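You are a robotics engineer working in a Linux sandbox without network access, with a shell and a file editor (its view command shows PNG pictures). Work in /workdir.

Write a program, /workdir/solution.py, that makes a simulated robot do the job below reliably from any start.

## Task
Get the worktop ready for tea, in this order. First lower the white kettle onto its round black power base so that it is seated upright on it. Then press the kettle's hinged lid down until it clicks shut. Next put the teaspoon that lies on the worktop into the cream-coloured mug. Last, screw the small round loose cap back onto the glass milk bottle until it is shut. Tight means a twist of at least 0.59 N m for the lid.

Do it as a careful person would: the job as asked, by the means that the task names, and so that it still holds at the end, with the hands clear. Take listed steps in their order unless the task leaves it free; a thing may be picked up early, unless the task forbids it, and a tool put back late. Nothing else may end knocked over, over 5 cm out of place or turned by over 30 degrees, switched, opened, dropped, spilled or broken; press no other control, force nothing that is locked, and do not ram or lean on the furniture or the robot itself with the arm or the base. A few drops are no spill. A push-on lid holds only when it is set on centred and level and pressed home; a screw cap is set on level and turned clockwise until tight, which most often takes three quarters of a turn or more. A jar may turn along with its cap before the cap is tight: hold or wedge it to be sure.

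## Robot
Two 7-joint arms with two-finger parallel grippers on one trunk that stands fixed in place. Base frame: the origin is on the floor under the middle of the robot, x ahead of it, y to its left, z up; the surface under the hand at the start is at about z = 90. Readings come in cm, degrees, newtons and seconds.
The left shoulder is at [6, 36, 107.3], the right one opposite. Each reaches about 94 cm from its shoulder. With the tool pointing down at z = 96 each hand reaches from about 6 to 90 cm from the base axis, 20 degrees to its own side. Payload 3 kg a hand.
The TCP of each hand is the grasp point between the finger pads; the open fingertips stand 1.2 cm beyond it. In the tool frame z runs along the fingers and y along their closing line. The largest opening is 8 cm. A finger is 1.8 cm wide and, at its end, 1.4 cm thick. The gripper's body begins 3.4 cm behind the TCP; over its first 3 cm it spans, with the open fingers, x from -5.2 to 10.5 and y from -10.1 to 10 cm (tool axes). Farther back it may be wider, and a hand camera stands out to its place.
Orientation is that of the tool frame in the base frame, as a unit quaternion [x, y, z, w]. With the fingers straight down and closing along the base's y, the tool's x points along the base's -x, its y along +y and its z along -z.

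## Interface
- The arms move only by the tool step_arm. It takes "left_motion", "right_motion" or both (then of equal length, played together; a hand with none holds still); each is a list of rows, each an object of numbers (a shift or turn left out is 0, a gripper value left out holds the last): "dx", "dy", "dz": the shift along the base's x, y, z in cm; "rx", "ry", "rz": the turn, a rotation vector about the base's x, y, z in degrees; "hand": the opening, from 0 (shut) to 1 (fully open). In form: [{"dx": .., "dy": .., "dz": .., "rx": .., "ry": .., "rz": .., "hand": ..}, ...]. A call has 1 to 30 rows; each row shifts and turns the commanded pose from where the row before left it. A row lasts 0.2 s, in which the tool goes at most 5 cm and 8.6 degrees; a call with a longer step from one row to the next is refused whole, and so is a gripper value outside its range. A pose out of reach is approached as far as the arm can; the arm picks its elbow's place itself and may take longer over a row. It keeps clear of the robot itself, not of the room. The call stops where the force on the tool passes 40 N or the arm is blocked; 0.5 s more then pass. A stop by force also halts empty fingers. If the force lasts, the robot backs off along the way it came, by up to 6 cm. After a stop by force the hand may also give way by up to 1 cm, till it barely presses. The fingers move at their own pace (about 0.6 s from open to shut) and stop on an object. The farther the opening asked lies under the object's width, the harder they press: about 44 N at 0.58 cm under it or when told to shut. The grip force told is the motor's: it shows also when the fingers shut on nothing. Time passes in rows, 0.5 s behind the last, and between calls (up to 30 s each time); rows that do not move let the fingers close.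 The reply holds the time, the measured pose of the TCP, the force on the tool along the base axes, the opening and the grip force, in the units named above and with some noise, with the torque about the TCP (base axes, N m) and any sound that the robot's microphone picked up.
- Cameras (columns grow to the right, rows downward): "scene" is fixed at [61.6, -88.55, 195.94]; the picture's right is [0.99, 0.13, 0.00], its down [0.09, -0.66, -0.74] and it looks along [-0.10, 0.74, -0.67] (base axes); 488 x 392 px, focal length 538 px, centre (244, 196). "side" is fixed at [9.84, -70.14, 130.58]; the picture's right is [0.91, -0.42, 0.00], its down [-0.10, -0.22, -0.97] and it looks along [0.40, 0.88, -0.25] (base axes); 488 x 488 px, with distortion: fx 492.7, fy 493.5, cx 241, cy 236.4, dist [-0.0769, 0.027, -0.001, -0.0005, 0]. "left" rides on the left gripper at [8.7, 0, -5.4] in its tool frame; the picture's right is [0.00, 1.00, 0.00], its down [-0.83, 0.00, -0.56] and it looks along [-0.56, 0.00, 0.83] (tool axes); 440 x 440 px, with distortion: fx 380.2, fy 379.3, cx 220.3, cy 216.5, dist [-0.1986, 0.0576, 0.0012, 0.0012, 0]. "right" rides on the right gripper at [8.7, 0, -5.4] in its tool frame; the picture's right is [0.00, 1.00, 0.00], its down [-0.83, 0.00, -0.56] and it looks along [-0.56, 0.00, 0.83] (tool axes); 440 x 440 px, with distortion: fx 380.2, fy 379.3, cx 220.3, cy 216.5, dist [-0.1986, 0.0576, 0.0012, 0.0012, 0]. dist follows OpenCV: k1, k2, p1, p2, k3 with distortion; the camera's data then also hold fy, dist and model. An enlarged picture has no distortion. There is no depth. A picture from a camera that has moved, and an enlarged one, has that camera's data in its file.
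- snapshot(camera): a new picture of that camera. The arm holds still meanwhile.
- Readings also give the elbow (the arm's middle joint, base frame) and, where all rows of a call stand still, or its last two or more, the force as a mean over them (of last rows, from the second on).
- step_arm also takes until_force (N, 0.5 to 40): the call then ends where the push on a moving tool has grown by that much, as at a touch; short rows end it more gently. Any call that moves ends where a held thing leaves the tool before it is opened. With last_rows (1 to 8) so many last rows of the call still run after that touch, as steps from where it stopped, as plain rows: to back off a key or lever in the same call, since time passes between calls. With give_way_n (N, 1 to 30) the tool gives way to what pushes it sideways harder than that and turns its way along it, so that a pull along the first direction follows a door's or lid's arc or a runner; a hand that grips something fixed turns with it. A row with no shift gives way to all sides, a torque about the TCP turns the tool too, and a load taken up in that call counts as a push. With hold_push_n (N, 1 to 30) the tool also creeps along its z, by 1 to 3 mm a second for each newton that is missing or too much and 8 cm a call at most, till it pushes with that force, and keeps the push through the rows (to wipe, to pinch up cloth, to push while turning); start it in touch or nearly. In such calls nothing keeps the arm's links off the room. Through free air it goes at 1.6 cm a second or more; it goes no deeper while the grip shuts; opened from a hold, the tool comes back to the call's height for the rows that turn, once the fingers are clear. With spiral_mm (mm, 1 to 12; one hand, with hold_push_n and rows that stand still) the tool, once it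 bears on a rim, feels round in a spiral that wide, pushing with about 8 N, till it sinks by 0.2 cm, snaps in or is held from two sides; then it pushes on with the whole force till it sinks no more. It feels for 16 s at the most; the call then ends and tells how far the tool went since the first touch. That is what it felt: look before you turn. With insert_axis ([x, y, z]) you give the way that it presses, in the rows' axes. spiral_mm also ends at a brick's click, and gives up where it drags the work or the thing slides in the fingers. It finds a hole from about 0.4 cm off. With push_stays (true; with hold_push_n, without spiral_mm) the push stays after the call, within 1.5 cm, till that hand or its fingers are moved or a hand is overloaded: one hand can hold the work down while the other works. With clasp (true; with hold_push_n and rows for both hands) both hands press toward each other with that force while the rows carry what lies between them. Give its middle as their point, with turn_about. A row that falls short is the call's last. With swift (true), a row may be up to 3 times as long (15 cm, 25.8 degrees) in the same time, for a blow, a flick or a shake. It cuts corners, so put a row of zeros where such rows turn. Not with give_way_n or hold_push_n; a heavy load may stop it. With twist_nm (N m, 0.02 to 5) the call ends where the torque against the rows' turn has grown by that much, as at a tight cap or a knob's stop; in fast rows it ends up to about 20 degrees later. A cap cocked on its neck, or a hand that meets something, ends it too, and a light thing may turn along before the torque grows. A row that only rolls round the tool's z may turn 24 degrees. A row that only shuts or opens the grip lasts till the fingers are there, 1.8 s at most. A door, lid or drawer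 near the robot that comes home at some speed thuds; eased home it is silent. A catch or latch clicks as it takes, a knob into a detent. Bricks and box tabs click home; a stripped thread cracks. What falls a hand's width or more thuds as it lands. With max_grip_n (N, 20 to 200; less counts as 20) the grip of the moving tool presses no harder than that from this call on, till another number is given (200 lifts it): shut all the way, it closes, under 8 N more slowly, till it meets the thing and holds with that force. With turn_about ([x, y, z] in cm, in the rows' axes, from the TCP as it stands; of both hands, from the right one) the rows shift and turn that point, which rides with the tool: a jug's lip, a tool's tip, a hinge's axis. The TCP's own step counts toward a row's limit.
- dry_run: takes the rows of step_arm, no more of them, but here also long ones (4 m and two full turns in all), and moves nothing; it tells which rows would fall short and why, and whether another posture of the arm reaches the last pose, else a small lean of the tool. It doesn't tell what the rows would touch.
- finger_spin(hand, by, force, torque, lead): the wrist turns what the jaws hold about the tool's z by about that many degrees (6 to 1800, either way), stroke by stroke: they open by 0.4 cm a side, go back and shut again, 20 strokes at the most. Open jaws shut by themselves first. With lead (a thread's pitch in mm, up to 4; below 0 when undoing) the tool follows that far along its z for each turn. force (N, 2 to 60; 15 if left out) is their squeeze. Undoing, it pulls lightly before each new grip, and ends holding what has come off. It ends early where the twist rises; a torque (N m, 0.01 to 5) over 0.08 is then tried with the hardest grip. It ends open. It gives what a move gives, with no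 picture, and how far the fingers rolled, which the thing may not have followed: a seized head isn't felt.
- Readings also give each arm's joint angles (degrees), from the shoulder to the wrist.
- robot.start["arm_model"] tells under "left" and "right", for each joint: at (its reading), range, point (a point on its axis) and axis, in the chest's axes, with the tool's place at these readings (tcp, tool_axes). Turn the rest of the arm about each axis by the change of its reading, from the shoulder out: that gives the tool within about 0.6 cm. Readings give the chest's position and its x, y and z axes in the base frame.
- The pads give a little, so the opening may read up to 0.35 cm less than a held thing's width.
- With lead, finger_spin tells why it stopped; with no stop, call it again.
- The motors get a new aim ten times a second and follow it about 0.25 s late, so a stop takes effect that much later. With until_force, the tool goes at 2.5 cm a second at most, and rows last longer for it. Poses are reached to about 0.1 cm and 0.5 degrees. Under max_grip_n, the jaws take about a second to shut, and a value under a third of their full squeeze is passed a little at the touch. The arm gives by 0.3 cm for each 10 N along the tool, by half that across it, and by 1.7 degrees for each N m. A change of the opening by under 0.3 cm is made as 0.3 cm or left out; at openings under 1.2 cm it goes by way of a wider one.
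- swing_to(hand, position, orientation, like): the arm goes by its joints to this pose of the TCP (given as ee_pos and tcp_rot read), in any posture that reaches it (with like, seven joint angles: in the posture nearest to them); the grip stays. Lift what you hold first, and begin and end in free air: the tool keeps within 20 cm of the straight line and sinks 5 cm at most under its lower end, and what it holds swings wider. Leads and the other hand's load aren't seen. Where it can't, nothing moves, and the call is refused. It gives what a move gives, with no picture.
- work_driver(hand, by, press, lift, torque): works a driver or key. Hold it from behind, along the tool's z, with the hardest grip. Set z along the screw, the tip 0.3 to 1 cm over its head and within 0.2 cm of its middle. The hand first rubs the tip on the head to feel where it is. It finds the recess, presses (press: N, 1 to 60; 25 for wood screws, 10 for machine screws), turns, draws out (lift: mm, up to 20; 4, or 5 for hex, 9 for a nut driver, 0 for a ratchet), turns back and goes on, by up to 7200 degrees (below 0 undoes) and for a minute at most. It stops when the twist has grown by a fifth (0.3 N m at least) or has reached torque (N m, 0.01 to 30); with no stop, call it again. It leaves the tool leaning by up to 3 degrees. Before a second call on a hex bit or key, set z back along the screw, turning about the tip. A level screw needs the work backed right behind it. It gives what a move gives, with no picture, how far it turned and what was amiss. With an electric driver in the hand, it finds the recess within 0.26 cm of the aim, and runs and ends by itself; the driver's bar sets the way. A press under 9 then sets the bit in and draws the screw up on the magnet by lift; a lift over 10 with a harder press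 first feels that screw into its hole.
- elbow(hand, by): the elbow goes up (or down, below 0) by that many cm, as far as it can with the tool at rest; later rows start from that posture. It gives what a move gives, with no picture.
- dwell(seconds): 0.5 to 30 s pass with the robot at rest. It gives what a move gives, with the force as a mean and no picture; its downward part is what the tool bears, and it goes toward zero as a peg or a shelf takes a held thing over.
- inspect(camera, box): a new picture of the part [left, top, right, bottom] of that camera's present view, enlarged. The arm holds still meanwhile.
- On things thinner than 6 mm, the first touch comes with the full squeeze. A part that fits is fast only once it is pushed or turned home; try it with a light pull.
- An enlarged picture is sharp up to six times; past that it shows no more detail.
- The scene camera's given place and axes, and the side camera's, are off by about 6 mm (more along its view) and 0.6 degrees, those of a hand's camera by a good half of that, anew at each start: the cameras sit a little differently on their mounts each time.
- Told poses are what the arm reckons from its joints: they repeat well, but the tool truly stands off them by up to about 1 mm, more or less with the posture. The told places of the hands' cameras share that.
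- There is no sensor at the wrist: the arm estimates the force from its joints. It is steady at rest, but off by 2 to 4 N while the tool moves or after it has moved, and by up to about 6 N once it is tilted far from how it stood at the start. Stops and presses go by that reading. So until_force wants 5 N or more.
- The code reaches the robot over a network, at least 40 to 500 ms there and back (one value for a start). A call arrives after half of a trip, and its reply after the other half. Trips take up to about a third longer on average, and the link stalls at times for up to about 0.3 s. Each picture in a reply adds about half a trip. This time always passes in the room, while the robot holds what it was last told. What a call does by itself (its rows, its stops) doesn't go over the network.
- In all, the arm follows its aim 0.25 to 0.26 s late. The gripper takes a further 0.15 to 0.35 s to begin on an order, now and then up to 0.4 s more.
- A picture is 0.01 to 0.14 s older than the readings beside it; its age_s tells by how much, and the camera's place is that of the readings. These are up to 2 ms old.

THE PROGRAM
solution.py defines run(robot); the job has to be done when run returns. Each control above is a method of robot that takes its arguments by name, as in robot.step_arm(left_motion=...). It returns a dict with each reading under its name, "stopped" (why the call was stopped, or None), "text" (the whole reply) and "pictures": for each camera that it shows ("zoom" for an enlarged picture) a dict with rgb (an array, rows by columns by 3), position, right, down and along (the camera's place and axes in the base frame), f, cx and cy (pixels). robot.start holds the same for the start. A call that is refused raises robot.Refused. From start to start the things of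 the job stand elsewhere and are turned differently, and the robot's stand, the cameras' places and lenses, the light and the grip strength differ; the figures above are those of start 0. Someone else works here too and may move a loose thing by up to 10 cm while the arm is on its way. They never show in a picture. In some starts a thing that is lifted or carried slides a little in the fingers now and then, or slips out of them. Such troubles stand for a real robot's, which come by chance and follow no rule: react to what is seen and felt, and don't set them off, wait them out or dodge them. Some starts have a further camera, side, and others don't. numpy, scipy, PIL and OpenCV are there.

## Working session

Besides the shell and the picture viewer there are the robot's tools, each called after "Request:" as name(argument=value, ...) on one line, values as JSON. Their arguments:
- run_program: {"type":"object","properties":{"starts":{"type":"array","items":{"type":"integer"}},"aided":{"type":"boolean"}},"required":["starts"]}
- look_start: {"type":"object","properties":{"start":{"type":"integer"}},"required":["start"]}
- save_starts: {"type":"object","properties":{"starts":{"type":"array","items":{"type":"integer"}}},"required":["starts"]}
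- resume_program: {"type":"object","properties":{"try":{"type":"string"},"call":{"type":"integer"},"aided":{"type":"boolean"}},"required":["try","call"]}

Start 0 reads:
t: 0.0
left_ee_pos: [48.41, 39.71, 137.89]
left_tcp_rot: [0.001, 1.0, 0.0, 0.0]
left_force: [0.0, 0.0, 0.0]
left_wrist_torque: [0.0, 0.0, 0.0]
left_gripper_width: 7.99
left_finger_force: 0.0
left_joint angles: [0.0, -16.1, -3.8, 89.8, -1.1, 106.2, -4.0]
left_elbow: [5.19, 36.61, 139.93]
right_ee_pos: [40.85, -3.91, 136.56]
right_tcp_rot: [0.0, 1.0, 0.0, 0.0]
right_force: [0.0, 0.0, 0.0]
right_wrist_torque: [0.0, 0.0, 0.0]
right_gripper_width: 7.99
right_finger_force: 0.1
right_joint angles: [35.9, -8.7, 5.8, 84.3, 0.9, 104.3, 41.9]
right_elbow: [8.2, -33.4, 139.78]
chest position: [0.01, -0.01, 107.31]
chest axes: [[1.0, -0.0002, 0.0], [0.0002, 1.0, 0.0], [0.0, 0.0, 1.0]]
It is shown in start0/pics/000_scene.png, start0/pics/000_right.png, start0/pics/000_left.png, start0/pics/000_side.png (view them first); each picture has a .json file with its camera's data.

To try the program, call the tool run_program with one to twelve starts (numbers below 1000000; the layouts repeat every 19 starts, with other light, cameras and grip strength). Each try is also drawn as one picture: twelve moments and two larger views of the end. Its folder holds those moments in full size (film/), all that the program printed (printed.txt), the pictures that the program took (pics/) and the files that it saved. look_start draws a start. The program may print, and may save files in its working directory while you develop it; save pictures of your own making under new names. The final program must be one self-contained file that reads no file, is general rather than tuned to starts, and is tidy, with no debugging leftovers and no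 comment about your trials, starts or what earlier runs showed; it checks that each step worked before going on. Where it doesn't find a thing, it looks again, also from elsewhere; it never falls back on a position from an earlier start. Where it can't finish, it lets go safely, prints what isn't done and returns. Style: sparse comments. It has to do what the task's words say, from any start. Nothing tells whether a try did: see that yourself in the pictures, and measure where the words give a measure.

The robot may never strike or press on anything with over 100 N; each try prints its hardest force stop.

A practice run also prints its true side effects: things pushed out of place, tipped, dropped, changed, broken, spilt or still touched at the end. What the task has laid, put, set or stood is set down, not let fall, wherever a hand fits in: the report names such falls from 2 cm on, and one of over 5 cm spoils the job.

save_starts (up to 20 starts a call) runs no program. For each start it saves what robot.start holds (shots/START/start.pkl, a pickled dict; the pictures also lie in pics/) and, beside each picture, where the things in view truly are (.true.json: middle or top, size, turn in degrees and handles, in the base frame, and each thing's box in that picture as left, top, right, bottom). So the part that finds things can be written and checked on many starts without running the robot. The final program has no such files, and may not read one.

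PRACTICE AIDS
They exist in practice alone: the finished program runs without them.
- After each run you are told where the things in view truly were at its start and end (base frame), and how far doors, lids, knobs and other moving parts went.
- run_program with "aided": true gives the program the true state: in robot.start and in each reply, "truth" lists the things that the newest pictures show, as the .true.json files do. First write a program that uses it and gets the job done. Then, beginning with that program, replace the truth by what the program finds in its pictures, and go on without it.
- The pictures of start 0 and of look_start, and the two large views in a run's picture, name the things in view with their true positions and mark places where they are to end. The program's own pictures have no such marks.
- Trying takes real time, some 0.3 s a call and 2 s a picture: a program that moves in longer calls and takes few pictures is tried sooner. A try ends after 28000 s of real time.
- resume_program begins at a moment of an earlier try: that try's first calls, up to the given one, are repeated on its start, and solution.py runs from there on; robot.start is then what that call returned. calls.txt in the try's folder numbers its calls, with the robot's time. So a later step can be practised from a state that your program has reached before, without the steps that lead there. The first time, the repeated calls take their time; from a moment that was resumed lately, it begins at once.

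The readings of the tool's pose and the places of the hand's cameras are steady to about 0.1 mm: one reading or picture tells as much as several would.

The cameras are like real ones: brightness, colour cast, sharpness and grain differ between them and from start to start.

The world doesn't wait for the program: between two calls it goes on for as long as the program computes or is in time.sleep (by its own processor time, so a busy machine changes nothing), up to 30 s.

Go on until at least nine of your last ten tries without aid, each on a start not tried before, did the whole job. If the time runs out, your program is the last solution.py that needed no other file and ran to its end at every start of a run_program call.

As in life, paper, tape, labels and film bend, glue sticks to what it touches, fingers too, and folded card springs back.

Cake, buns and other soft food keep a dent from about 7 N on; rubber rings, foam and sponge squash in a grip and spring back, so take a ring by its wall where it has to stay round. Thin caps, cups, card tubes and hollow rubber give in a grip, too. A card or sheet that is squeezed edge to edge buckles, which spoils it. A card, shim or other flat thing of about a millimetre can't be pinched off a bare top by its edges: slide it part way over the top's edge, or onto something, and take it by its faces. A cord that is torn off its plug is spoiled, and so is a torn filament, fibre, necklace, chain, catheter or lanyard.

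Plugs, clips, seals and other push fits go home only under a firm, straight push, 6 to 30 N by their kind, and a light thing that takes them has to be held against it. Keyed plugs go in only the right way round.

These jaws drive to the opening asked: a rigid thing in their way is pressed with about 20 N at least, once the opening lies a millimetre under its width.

```bash
cd /workdir; ls -laR . | head -50; for f in start0/pics/*.json; do echo $f; cat $f; echo; done; nproc; free -g; python3 -c "import cv2,scipy,numpy,sys;print(cv2.__version__,scipy.__version__,numpy.__version__,sys.version)"; pip list 2>/dev/null
```

```text
.:
total 16
drwxr-xr-x  4 agent agent 4096 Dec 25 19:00 .
drwxr-xr-x 22 root  root  4096 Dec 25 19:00 ..
drwxr-xr-x  2 agent agent 4096 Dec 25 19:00 pics
drwxr-xr-x  3 agent agent 4096 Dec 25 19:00 start0

./pics:
total 8
drwxr-xr-x 2 agent agent 4096 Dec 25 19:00 .
drwxr-xr-x 4 agent agent 4096 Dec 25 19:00 ..

./start0:
total 12
drwxr-xr-x 3 agent agent 4096 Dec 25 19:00 .
drwxr-xr-x 4 agent agent 4096 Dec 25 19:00 ..
drwxr-xr-x 2 agent agent 4096 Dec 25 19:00 pics

./start0/pics:
total 1028
drwxr-xr-x 2 agent agent   4096 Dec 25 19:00 .
drwxr-xr-x 3 agent agent   4096 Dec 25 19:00 ..
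-rw-r--r-- 1 agent agent    273 Jan  1  1970 000_left.json
-rw-r--r-- 1 agent agent 220309 Jan  1  1970 000_left.png
-rw-r--r-- 1 agent agent    272 Jan  1  1970 000_right.json
-rw-r--r-- 1 agent agent 222335 Jan  1  1970 000_right.png
-rw-r--r-- 1 agent agent    195 Jan  1  1970 000_scene.json
-rw-r--r-- 1 agent agent 255029 Jan  1  1970 000_scene.png
-rw-r--r-- 1 agent agent    272 Jan  1  1970 000_side.json
-rw-r--r-- 1 agent agent 320821 Jan  1  1970 000_side.png
start0/pics/000_left.json
{"position": [39.86, 39.77, 143.25], "right": [0.0018, 1.0, -0.0005], "down": [0.8263, -0.0012, 0.5633], "along": [0.5633, -0.0014, -0.8263], "f": 380.2, "cx": 220.3, "cy": 216.5, "fy": 379.3, "dist": [-0.1986, 0.0576, 0.0012, 0.0012, 0], "model": "radial", "age_s": 0.124}
start0/pics/000_right.json
{"position": [32.21, -3.94, 141.87], "right": [0.0003, 1.0, -0.0007], "down": [0.8266, 0.0001, 0.5629], "along": [0.5629, -0.0008, -0.8266], "f": 380.2, "cx": 220.3, "cy": 216.5, "fy": 379.3, "dist": [-0.1986, 0.0576, 0.0012, 0.0012, 0], "model": "radial", "age_s": 0.108}
start0/pics/000_scene.json
{"position": [61.6, -88.55, 195.94], "right": [0.9909, 0.1348, 0.0], "down": [0.0902, -0.6628, -0.7433], "along": [-0.1002, 0.7366, -0.6689], "f": 538.5, "cx": 244.0, "cy": 196.0, "age_s": 0.117}
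start0/pics/000_side.json
{"position": [9.84, -70.14, 130.58], "right": [0.9094, -0.4158, 0.0], "down": [-0.1019, -0.223, -0.9695], "along": [0.4031, 0.8817, -0.2452], "f": 492.7, "cx": 241.0, "cy": 236.4, "fy": 493.5, "dist": [-0.0769, 0.027, -0.001, -0.0005, 0], "model": "radial", "age_s": 0.11}
2
               total        used        free      shared  buff/cache   available
Mem:               3           0           3           0           0           3
Swap:              0           0           0
4.12.0 1.16.1 2.3.5 3.13.15 (main, Aug  5 2026, 12:25:43) [GCC 15.3.0]
```

View /workdir/start0/pics/000_scene.png

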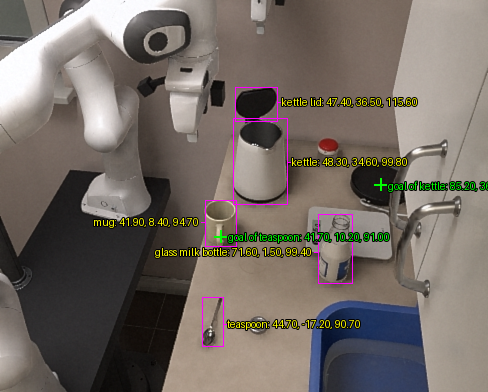

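View /workdir/start0/pics/000_right.png

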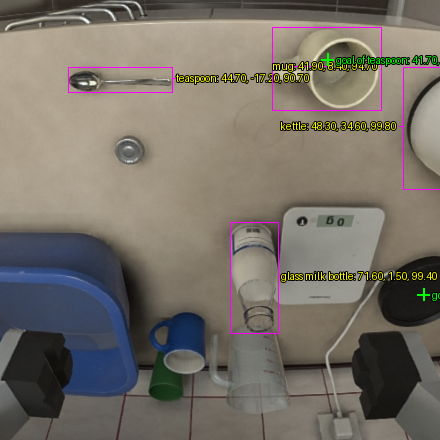

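View /workdir/start0/pics/000_left.png

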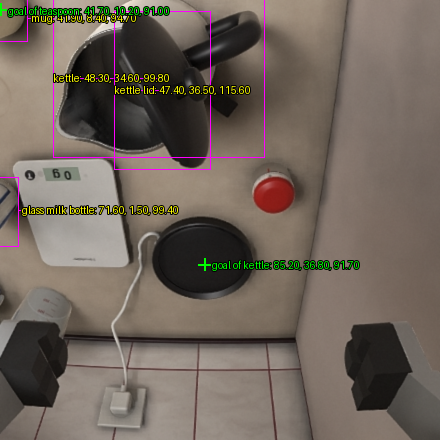

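View /workdir/start0/pics/000_side.png

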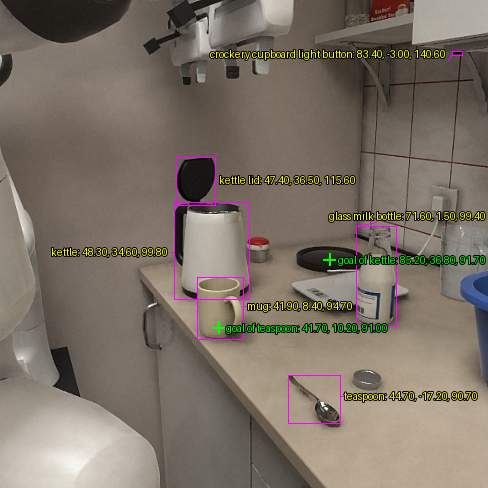

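Request:
save_starts(starts=[0,1,2,3,4,5,6,7,8,9,10,11,12,13,14,15,16,17,18,19])

```text
shots/0: start.pkl, pics/000_scene.true.json, pics/000_right.true.json, pics/000_left.true.json, pics/000_side.true.json
shots/1: start.pkl, pics/000_scene.true.json, pics/000_right.true.json, pics/000_left.true.json, pics/000_side.true.json
shots/2: start.pkl, pics/000_scene.true.json, pics/000_right.true.json, pics/000_left.true.json, pics/000_side.true.json
shots/3: start.pkl, pics/000_scene.true.json, pics/000_right.true.json, pics/000_left.true.json, pics/000_side.true.json
shots/4: start.pkl, pics/000_scene.true.json, pics/000_right.true.json, pics/000_left.true.json, pics/000_side.true.json
shots/5: start.pkl, pics/000_scene.true.json, pics/000_right.true.json, pics/000_left.true.json, pics/000_side.true.json
shots/6: start.pkl, pics/000_scene.true.json, pics/000_right.true.json, pics/000_left.true.json, pics/000_side.true.json
shots/7: start.pkl, pics/000_scene.true.json, pics/000_right.true.json, pics/000_left.true.json, pics/000_side.true.json
shots/8: start.pkl, pics/000_scene.true.json, pics/000_right.true.json, pics/000_left.true.json, pics/000_side.true.json
shots/9: start.pkl, pics/000_scene.true.json, pics/000_right.true.json, pics/000_left.true.json, pics/000_side.true.json
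shots/10: start.pkl, pics/000_scene.true.json, pics/000_right.true.json, pics/000_left.true.json, pics/000_side.true.json
shots/11: start.pkl, pics/000_scene.true.json, pics/000_right.true.json, pics/000_left.true.json, pics/000_side.true.json
shots/12: start.pkl, pics/000_scene.true.json, pics/000_right.true.json, pics/000_left.true.json, pics/000_side.true.json
shots/13: start.pkl, pics/000_scene.true.json, pics/000_right.true.json, pics/000_left.true.json, pics/000_side.true.json
shots/14: start.pkl, pics/000_scene.true.json, pics/000_right.true.json, pics/000_left.true.json, pics/000_side.true.json
shots/15: start.pkl, pics/000_scene.true.json, pics/000_right.true.json, pics/000_left.true.json, pics/000_side.true.json
shots/16: start.pkl, pics/000_scene.true.json, pics/000_right.true.json, pics/000_left.true.json, pics/000_side.true.json
shots/17: start.pkl, pics/000_scene.true.json, pics/000_right.true.json, pics/000_left.true.json, pics/000_side.true.json
shots/18: start.pkl, pics/000_scene.true.json, pics/000_right.true.json, pics/000_left.true.json, pics/000_side.true.json
shots/19: start.pkl, pics/000_scene.true.json, pics/000_right.true.json, pics/000_left.true.json, pics/000_side.true.json
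```

```bash
cd /workdir; ls shots/0 shots/0/pics; for f in shots/0/pics/*.true.json; do echo $f; cat $f; echo; done; python3 -c "
import pickle
d=pickle.load(open('shots/0/start.pkl','rb'))
for k,v in d.items():
    if k=='pictures':
        for c,p in v.items(): print(c,{a:(b if a!='rgb' else b.shape) for a,b in p.items()})
    else: print(k,':',v)
"
```

```text
shots/0:
pics
start.pkl

shots/0/pics:
000_left.json
000_left.png
000_left.true.json
000_right.json
000_right.png
000_right.true.json
000_scene.json
000_scene.png
000_scene.true.json
000_side.json
000_side.png
000_side.true.json
shots/0/pics/000_left.true.json
{"time_s": 0.0, "things": [{"name": "kettle", "centre": [48.3, 34.6, 99.8], "size": [21.9, 15.6, 19.6], "yaw": 114.0, "tilt": 0, "foot_top_z": [90.0, 109.6], "handles": [[44.6, 43.1, 101.3]], "box": [53, -6, 264, 157]}, {"name": "kettle base", "top": [85.2, 36.8, 91.7], "size": [2.0, 2.0], "yaw": 149.0}, {"name": "kettle lid", "centre": [47.4, 36.5, 115.6], "handles": [[46.6, 38.5, 117.6]], "moves": "turns", "axis": [-0.92, -0.4, 0.0], "pivot": [47.1, 37.3, 109.9], "now": 81.8, "shut_open": [0.0, 82.0], "box": [114, 11, 210, 169]}, {"name": "teaspoon", "centre": [44.7, -17.2, 90.7], "size": [14.0, 2.9, 1.4], "yaw": -94.0, "tilt": 0, "foot_top_z": [90.0, 91.4], "handles": [[44.8, -15.3, 90.7]]}, {"name": "mug", "centre": [41.9, 8.4, 94.7], "size": [11.6, 7.8, 9.5], "yaw": -83.0, "tilt": 0, "foot_top_z": [90.0, 99.5], "handles": [[42.6, 3.1, 95.5]], "box": [-7, -9, 27, 41]}, {"name": "glass milk bottle", "centre": [71.6, 1.5, 99.4], "size": [7.2, 7.2, 18.8], "yaw": 88.0, "tilt": 0, "foot_top_z": [90.0, 108.8], "box": [-17, 177, 18, 246]}, {"name": "crockery cupboard light button", "centre": [83.4, -3.0, 140.6], "handles": [[83.4, -3.0, 140.4]], "moves": "slides",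 "axis": [0.0, 0.0, 1.0], "now": -0.0, "shut_open": [0.0, 0.2]}]}
shots/0/pics/000_right.true.json
{"time_s": 0.0, "things": [{"name": "kettle", "centre": [48.3, 34.6, 99.8], "size": [21.9, 15.6, 19.6], "yaw": 114.0, "tilt": 0, "foot_top_z": [90.0, 109.6], "handles": [[44.6, 43.1, 101.3]], "box": [403, 67, 459, 189]}, {"name": "kettle base", "top": [85.2, 36.8, 91.7], "size": [2.0, 2.0], "yaw": 149.0}, {"name": "kettle lid", "centre": [47.4, 36.5, 115.6], "handles": [[46.6, 38.5, 117.6]], "moves": "turns", "axis": [-0.92, -0.4, 0.0], "pivot": [47.1, 37.3, 109.9], "now": 81.8, "shut_open": [0.0, 82.0]}, {"name": "teaspoon", "centre": [44.7, -17.2, 90.7], "size": [14.0, 2.9, 1.4], "yaw": -94.0, "tilt": 0, "foot_top_z": [90.0, 91.4], "handles": [[44.8, -15.3, 90.7]], "box": [68, 67, 172, 92]}, {"name": "mug", "centre": [41.9, 8.4, 94.7], "size": [11.6, 7.8, 9.5], "yaw": -83.0, "tilt": 0, "foot_top_z": [90.0, 99.5], "handles": [[42.6, 3.1, 95.5]], "box": [272, 27, 381, 110]}, {"name": "glass milk bottle", "centre": [71.6, 1.5, 99.4], "size": [7.2, 7.2, 18.8], "yaw": 88.0, "tilt": 0, "foot_top_z": [90.0, 108.8], "box": [230, 222, 278, 333]}, {"name": "crockery cupboard light button", "centre": [83.4, -3.0, 140.6], "handles": [[83.4, -3.0, 140.4]], "moves": "slides", "axis": [0.0, 0.0, 1.0], "now": -0.0, "shut_open": [0.0, 0.2]}]}
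shots/0/pics/000_scene.true.json
{"time_s": 0.0, "things": [{"name": "kettle", "centre": [48.3, 34.6, 99.8], "size": [21.9, 15.6, 19.6], "yaw": 114.0, "tilt": 0, "foot_top_z": [90.0, 109.6], "handles": [[44.6, 43.1, 101.3]], "box": [233, 118, 287, 204]}, {"name": "kettle base", "top": [85.2, 36.8, 91.7], "size": [2.0, 2.0], "yaw": 149.0}, {"name": "kettle lid", "centre": [47.4, 36.5, 115.6], "handles": [[46.6, 38.5, 117.6]], "moves": "turns", "axis": [-0.92, -0.4, 0.0], "pivot": [47.1, 37.3, 109.9], "now": 81.8, "shut_open": [0.0, 82.0], "box": [235, 87, 277, 121]}, {"name": "teaspoon", "centre": [44.7, -17.2, 90.7], "size": [14.0, 2.9, 1.4], "yaw": -94.0, "tilt": 0, "foot_top_z": [90.0, 91.4], "handles": [[44.8, -15.3, 90.7]], "box": [202, 297, 223, 346]}, {"name": "mug", "centre": [41.9, 8.4, 94.7], "size": [11.6, 7.8, 9.5], "yaw": -83.0, "tilt": 0, "foot_top_z": [90.0, 99.5], "handles": [[42.6, 3.1, 95.5]], "box": [205, 200, 236, 246]}, {"name": "glass milk bottle", "centre": [71.6, 1.5, 99.4], "size": [7.2, 7.2, 18.8], "yaw": 88.0, "tilt": 0, "foot_top_z": [90.0, 108.8], "box": [318, 214, 352, 283]}, {"name": "crockery cupboard light button", "centre": [83.4, -3.0, 140.6], "handles": [[83.4, -3.0, 140.4]], "moves": "slides", "axis": [0.0, 0.0, 1.0], "now": -0.0, "shut_open": [0.0, 0.2]}]}
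shots/0/pics/000_side.true.json
{"time_s": 0.0, "things": [{"name": "kettle", "centre": [48.3, 34.6, 99.8], "size": [21.9, 15.6, 19.6], "yaw": 114.0, "tilt": 0, "foot_top_z": [90.0, 109.6], "handles": [[44.6, 43.1, 101.3]], "box": [174, 202, 249, 299]}, {"name": "kettle base", "top": [85.2, 36.8, 91.7], "size": [2.0, 2.0], "yaw": 149.0}, {"name": "kettle lid", "centre": [47.4, 36.5, 115.6], "handles": [[46.6, 38.5, 117.6]], "moves": "turns", "axis": [-0.92, -0.4, 0.0], "pivot": [47.1, 37.3, 109.9], "now": 81.8, "shut_open": [0.0, 82.0], "box": [176, 157, 215, 205]}, {"name": "teaspoon", "centre": [44.7, -17.2, 90.7], "size": [14.0, 2.9, 1.4], "yaw": -94.0, "tilt": 0, "foot_top_z": [90.0, 91.4], "handles": [[44.8, -15.3, 90.7]], "box": [288, 375, 340, 423]}, {"name": "mug", "centre": [41.9, 8.4, 94.7], "size": [11.6, 7.8, 9.5], "yaw": -83.0, "tilt": 0, "foot_top_z": [90.0, 99.5], "handles": [[42.6, 3.1, 95.5]], "box": [197, 277, 243, 339]}, {"name": "glass milk bottle", "centre": [71.6, 1.5, 99.4], "size": [7.2, 7.2, 18.8], "yaw": 88.0, "tilt": 0, "foot_top_z": [90.0, 108.8], "box": [356, 226, 396, 326]}, {"name": "crockery cupboard light button", "centre": [83.4, -3.0, 140.6], "handles": [[83.4, -3.0, 140.4]], "moves": "slides", "axis": [0.0, 0.0, 1.0], "now": -0.0, "shut_open": [0.0, 0.2], "box": [452, 51, 462, 55]}]}
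stopped : None
text : t: 0.0
left_ee_pos: [48.41, 39.71, 137.89]
left_tcp_rot: [0.001, 1.0, 0.0, 0.0]
left_force: [0.0, 0.0, 0.0]
left_wrist_torque: [0.0, 0.0, 0.0]
left_gripper_width: 7.99
left_finger_force: 0.0
left_joint angles: [0.0, -16.1, -3.8, 89.8, -1.1, 106.2, -4.0]
left_elbow: [5.19, 36.61, 139.93]
right_ee_pos: [40.85, -3.91, 136.56]
right_tcp_rot: [0.0, 1.0, 0.0, 0.0]
right_force: [0.0, 0.0, 0.0]
right_wrist_torque: [0.0, 0.0, 0.0]
right_gripper_width: 7.99
right_finger_force: 0.1
right_joint angles: [35.9, -8.7, 5.8, 84.3, 0.9, 104.3, 41.9]
right_elbow: [8.2, -33.4, 139.78]
chest position: [0.01, -0.01, 107.31]
chest axes: [[1.0, -0.0002, 0.0], [0.0002, 1.0, 0.0], [0.0, 0.0, 1.0]]
t : 0.0
left_ee_pos : [48.41, 39.71, 137.89]
left_tcp_rot : [0.001, 1.0, 0.0, 0.0]
left_force : [0.0, 0.0, 0.0]
left_wrist_torque : [0.0, 0.0, 0.0]
left_gripper_width : 7.99
left_finger_force : 0.0
left_joint angles : [0.0, -16.1, -3.8, 89.8, -1.1, 106.2, -4.0]
left_elbow : [5.19, 36.61, 139.93]
right_ee_pos : [40.85, -3.91, 136.56]
right_tcp_rot : [0.0, 1.0, 0.0, 0.0]
right_force : [0.0, 0.0, 0.0]
right_wrist_torque : [0.0, 0.0, 0.0]
right_gripper_width : 7.99
right_finger_force : 0.1
right_joint angles : [35.9, -8.7, 5.8, 84.3, 0.9, 104.3, 41.9]
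right_elbow : [8.2, -33.4, 139.78]
chest position : [0.01, -0.01, 107.31]
chest axes : [[1.0, -0.0002, 0.0], [0.0002, 1.0, 0.0], [0.0, 0.0, 1.0]]
scene {'position': array([ 61.6 , -88.55, 195.94]), 'right': array([0.9909, 0.1348, 0.    ]), 'down': array([ 0.0902, -0.6628, -0.7433]), 'along': array([-0.1002,  0.7366, -0.6689]), 'f': 538.5, 'cx': 244.0, 'cy': 196.0, 'age_s': 0.117, 'rgb': (392, 488, 3)}
right {'position': array([ 32.21,  -3.94, 141.87]), 'right': array([ 3.e-04,  1.e+00, -7.e-04]), 'down': array([8.266e-01, 1.000e-04, 5.629e-01]), 'along': array([ 5.629e-01, -8.000e-04, -8.266e-01]), 'f': 380.2, 'cx': 220.3, 'cy': 216.5, 'fy': 379.3, 'dist': array([-0.1986,  0.0576,  0.0012,  0.0012,  0.    ]), 'model': 'radial', 'age_s': 0.108, 'rgb': (440, 440, 3)}
left {'position': array([ 39.86,  39.77, 143.25]), 'right': array([ 1.8e-03,  1.0e+00, -5.0e-04]), 'down': array([ 0.8263, -0.0012,  0.5633]), 'along': array([ 0.5633, -0.0014, -0.8263]), 'f': 380.2, 'cx': 220.3, 'cy': 216.5, 'fy': 379.3, 'dist': array([-0.1986,  0.0576,  0.0012,  0.0012,  0.    ]), 'model': 'radial', 'age_s': 0.124, 'rgb': (440, 440, 3)}
side {'position': array([  9.84, -70.14, 130.58]), 'right': array([ 0.9094, -0.4158,  0.    ]), 'down': array([-0.1019, -0.223 , -0.9695]), 'along': array([ 0.4031,  0.8817, -0.2452]), 'f': 492.7, 'cx': 241.0, 'cy': 236.4, 'fy': 493.5, 'dist': array([-0.0769,  0.027 , -0.001 , -0.0005,  0.    ]), 'model': 'radial', 'age_s': 0.11, 'rgb': (488, 488, 3)}
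arm_model : {'left': {'at': [0.03, -16.1, -3.83, 89.83, -1.12, 106.2, -4.03], 'range': [[-164.0, 164.0], [-99.0, 99.0], [-164.0, 164.0], [6.0, 174.0], [-164.0, 164.0], [-33.0, 179.0], [-209.0, 119.0]], 'point': [[6.0, 36.0, 0.0], [6.0, 36.0, 0.0], [-2.76, 36.0, 30.36], [5.15, 36.55, 32.64], [39.62, 39.1, 51.29], [39.62, 39.1, 51.29], [48.4, 39.71, 40.6]], 'axis': [[0.0, 0.0, -1.0], [0.0005, 1.0, 0.0], [0.2772, -0.0002, -0.9608], [-0.0637, 0.9978, -0.0185], [-0.9579, -0.0663, -0.2794], [-0.0692, 0.9976, 0.0003], [-0.0004, -0.0003, 1.0]], 'slides': [False, False, False, False, False, False, False], 'tcp': [48.41, 39.71, 30.6], 'tool_axes': [[-1.0, 0.0012, -0.0004], [0.0012, 1.0, 0.0003], [0.0004, 0.0003, -1.0]]}, 'right': {'at': [35.92, -8.69, 5.83, 84.34, 0.9, 104.3, 41.9], 'range': [[-164.0, 164.0], [-99.0, 99.0], [-164.0, 164.0], [6.0, 174.0], [-164.0, 164.0], [-33.0, 179.0], [-209.0, 119.0]], 'point': [[6.0, -36.0, 0.0], [6.0, -36.0, 0.0], [2.13, -38.8, 31.24], [8.21, -33.36, 32.48], [34.3, -9.77, 49.96], [34.3, -9.77, 49.96], [40.85, -3.9, 39.26]], 'axis': [[0.0, 0.0, 1.0], [-0.5867, 0.8098, 0.0], [-0.1224, -0.0887, 0.9885], [-0.6649, 0.7467, -0.0153], [0.7211, 0.6472, 0.2471], [-0.6679, 0.7442, -0.0001], [0.0001, -0.0001, -1.0]], 'slides': [False, False, False, False, False, False, False], 'tcp': [40.85, -3.9, 29.26], 'tool_axes': [[-1.0, -0.0002, -0.0001], [-0.0002, 1.0, -0.0001], [0.0001, -0.0001, -1.0]]}}
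```

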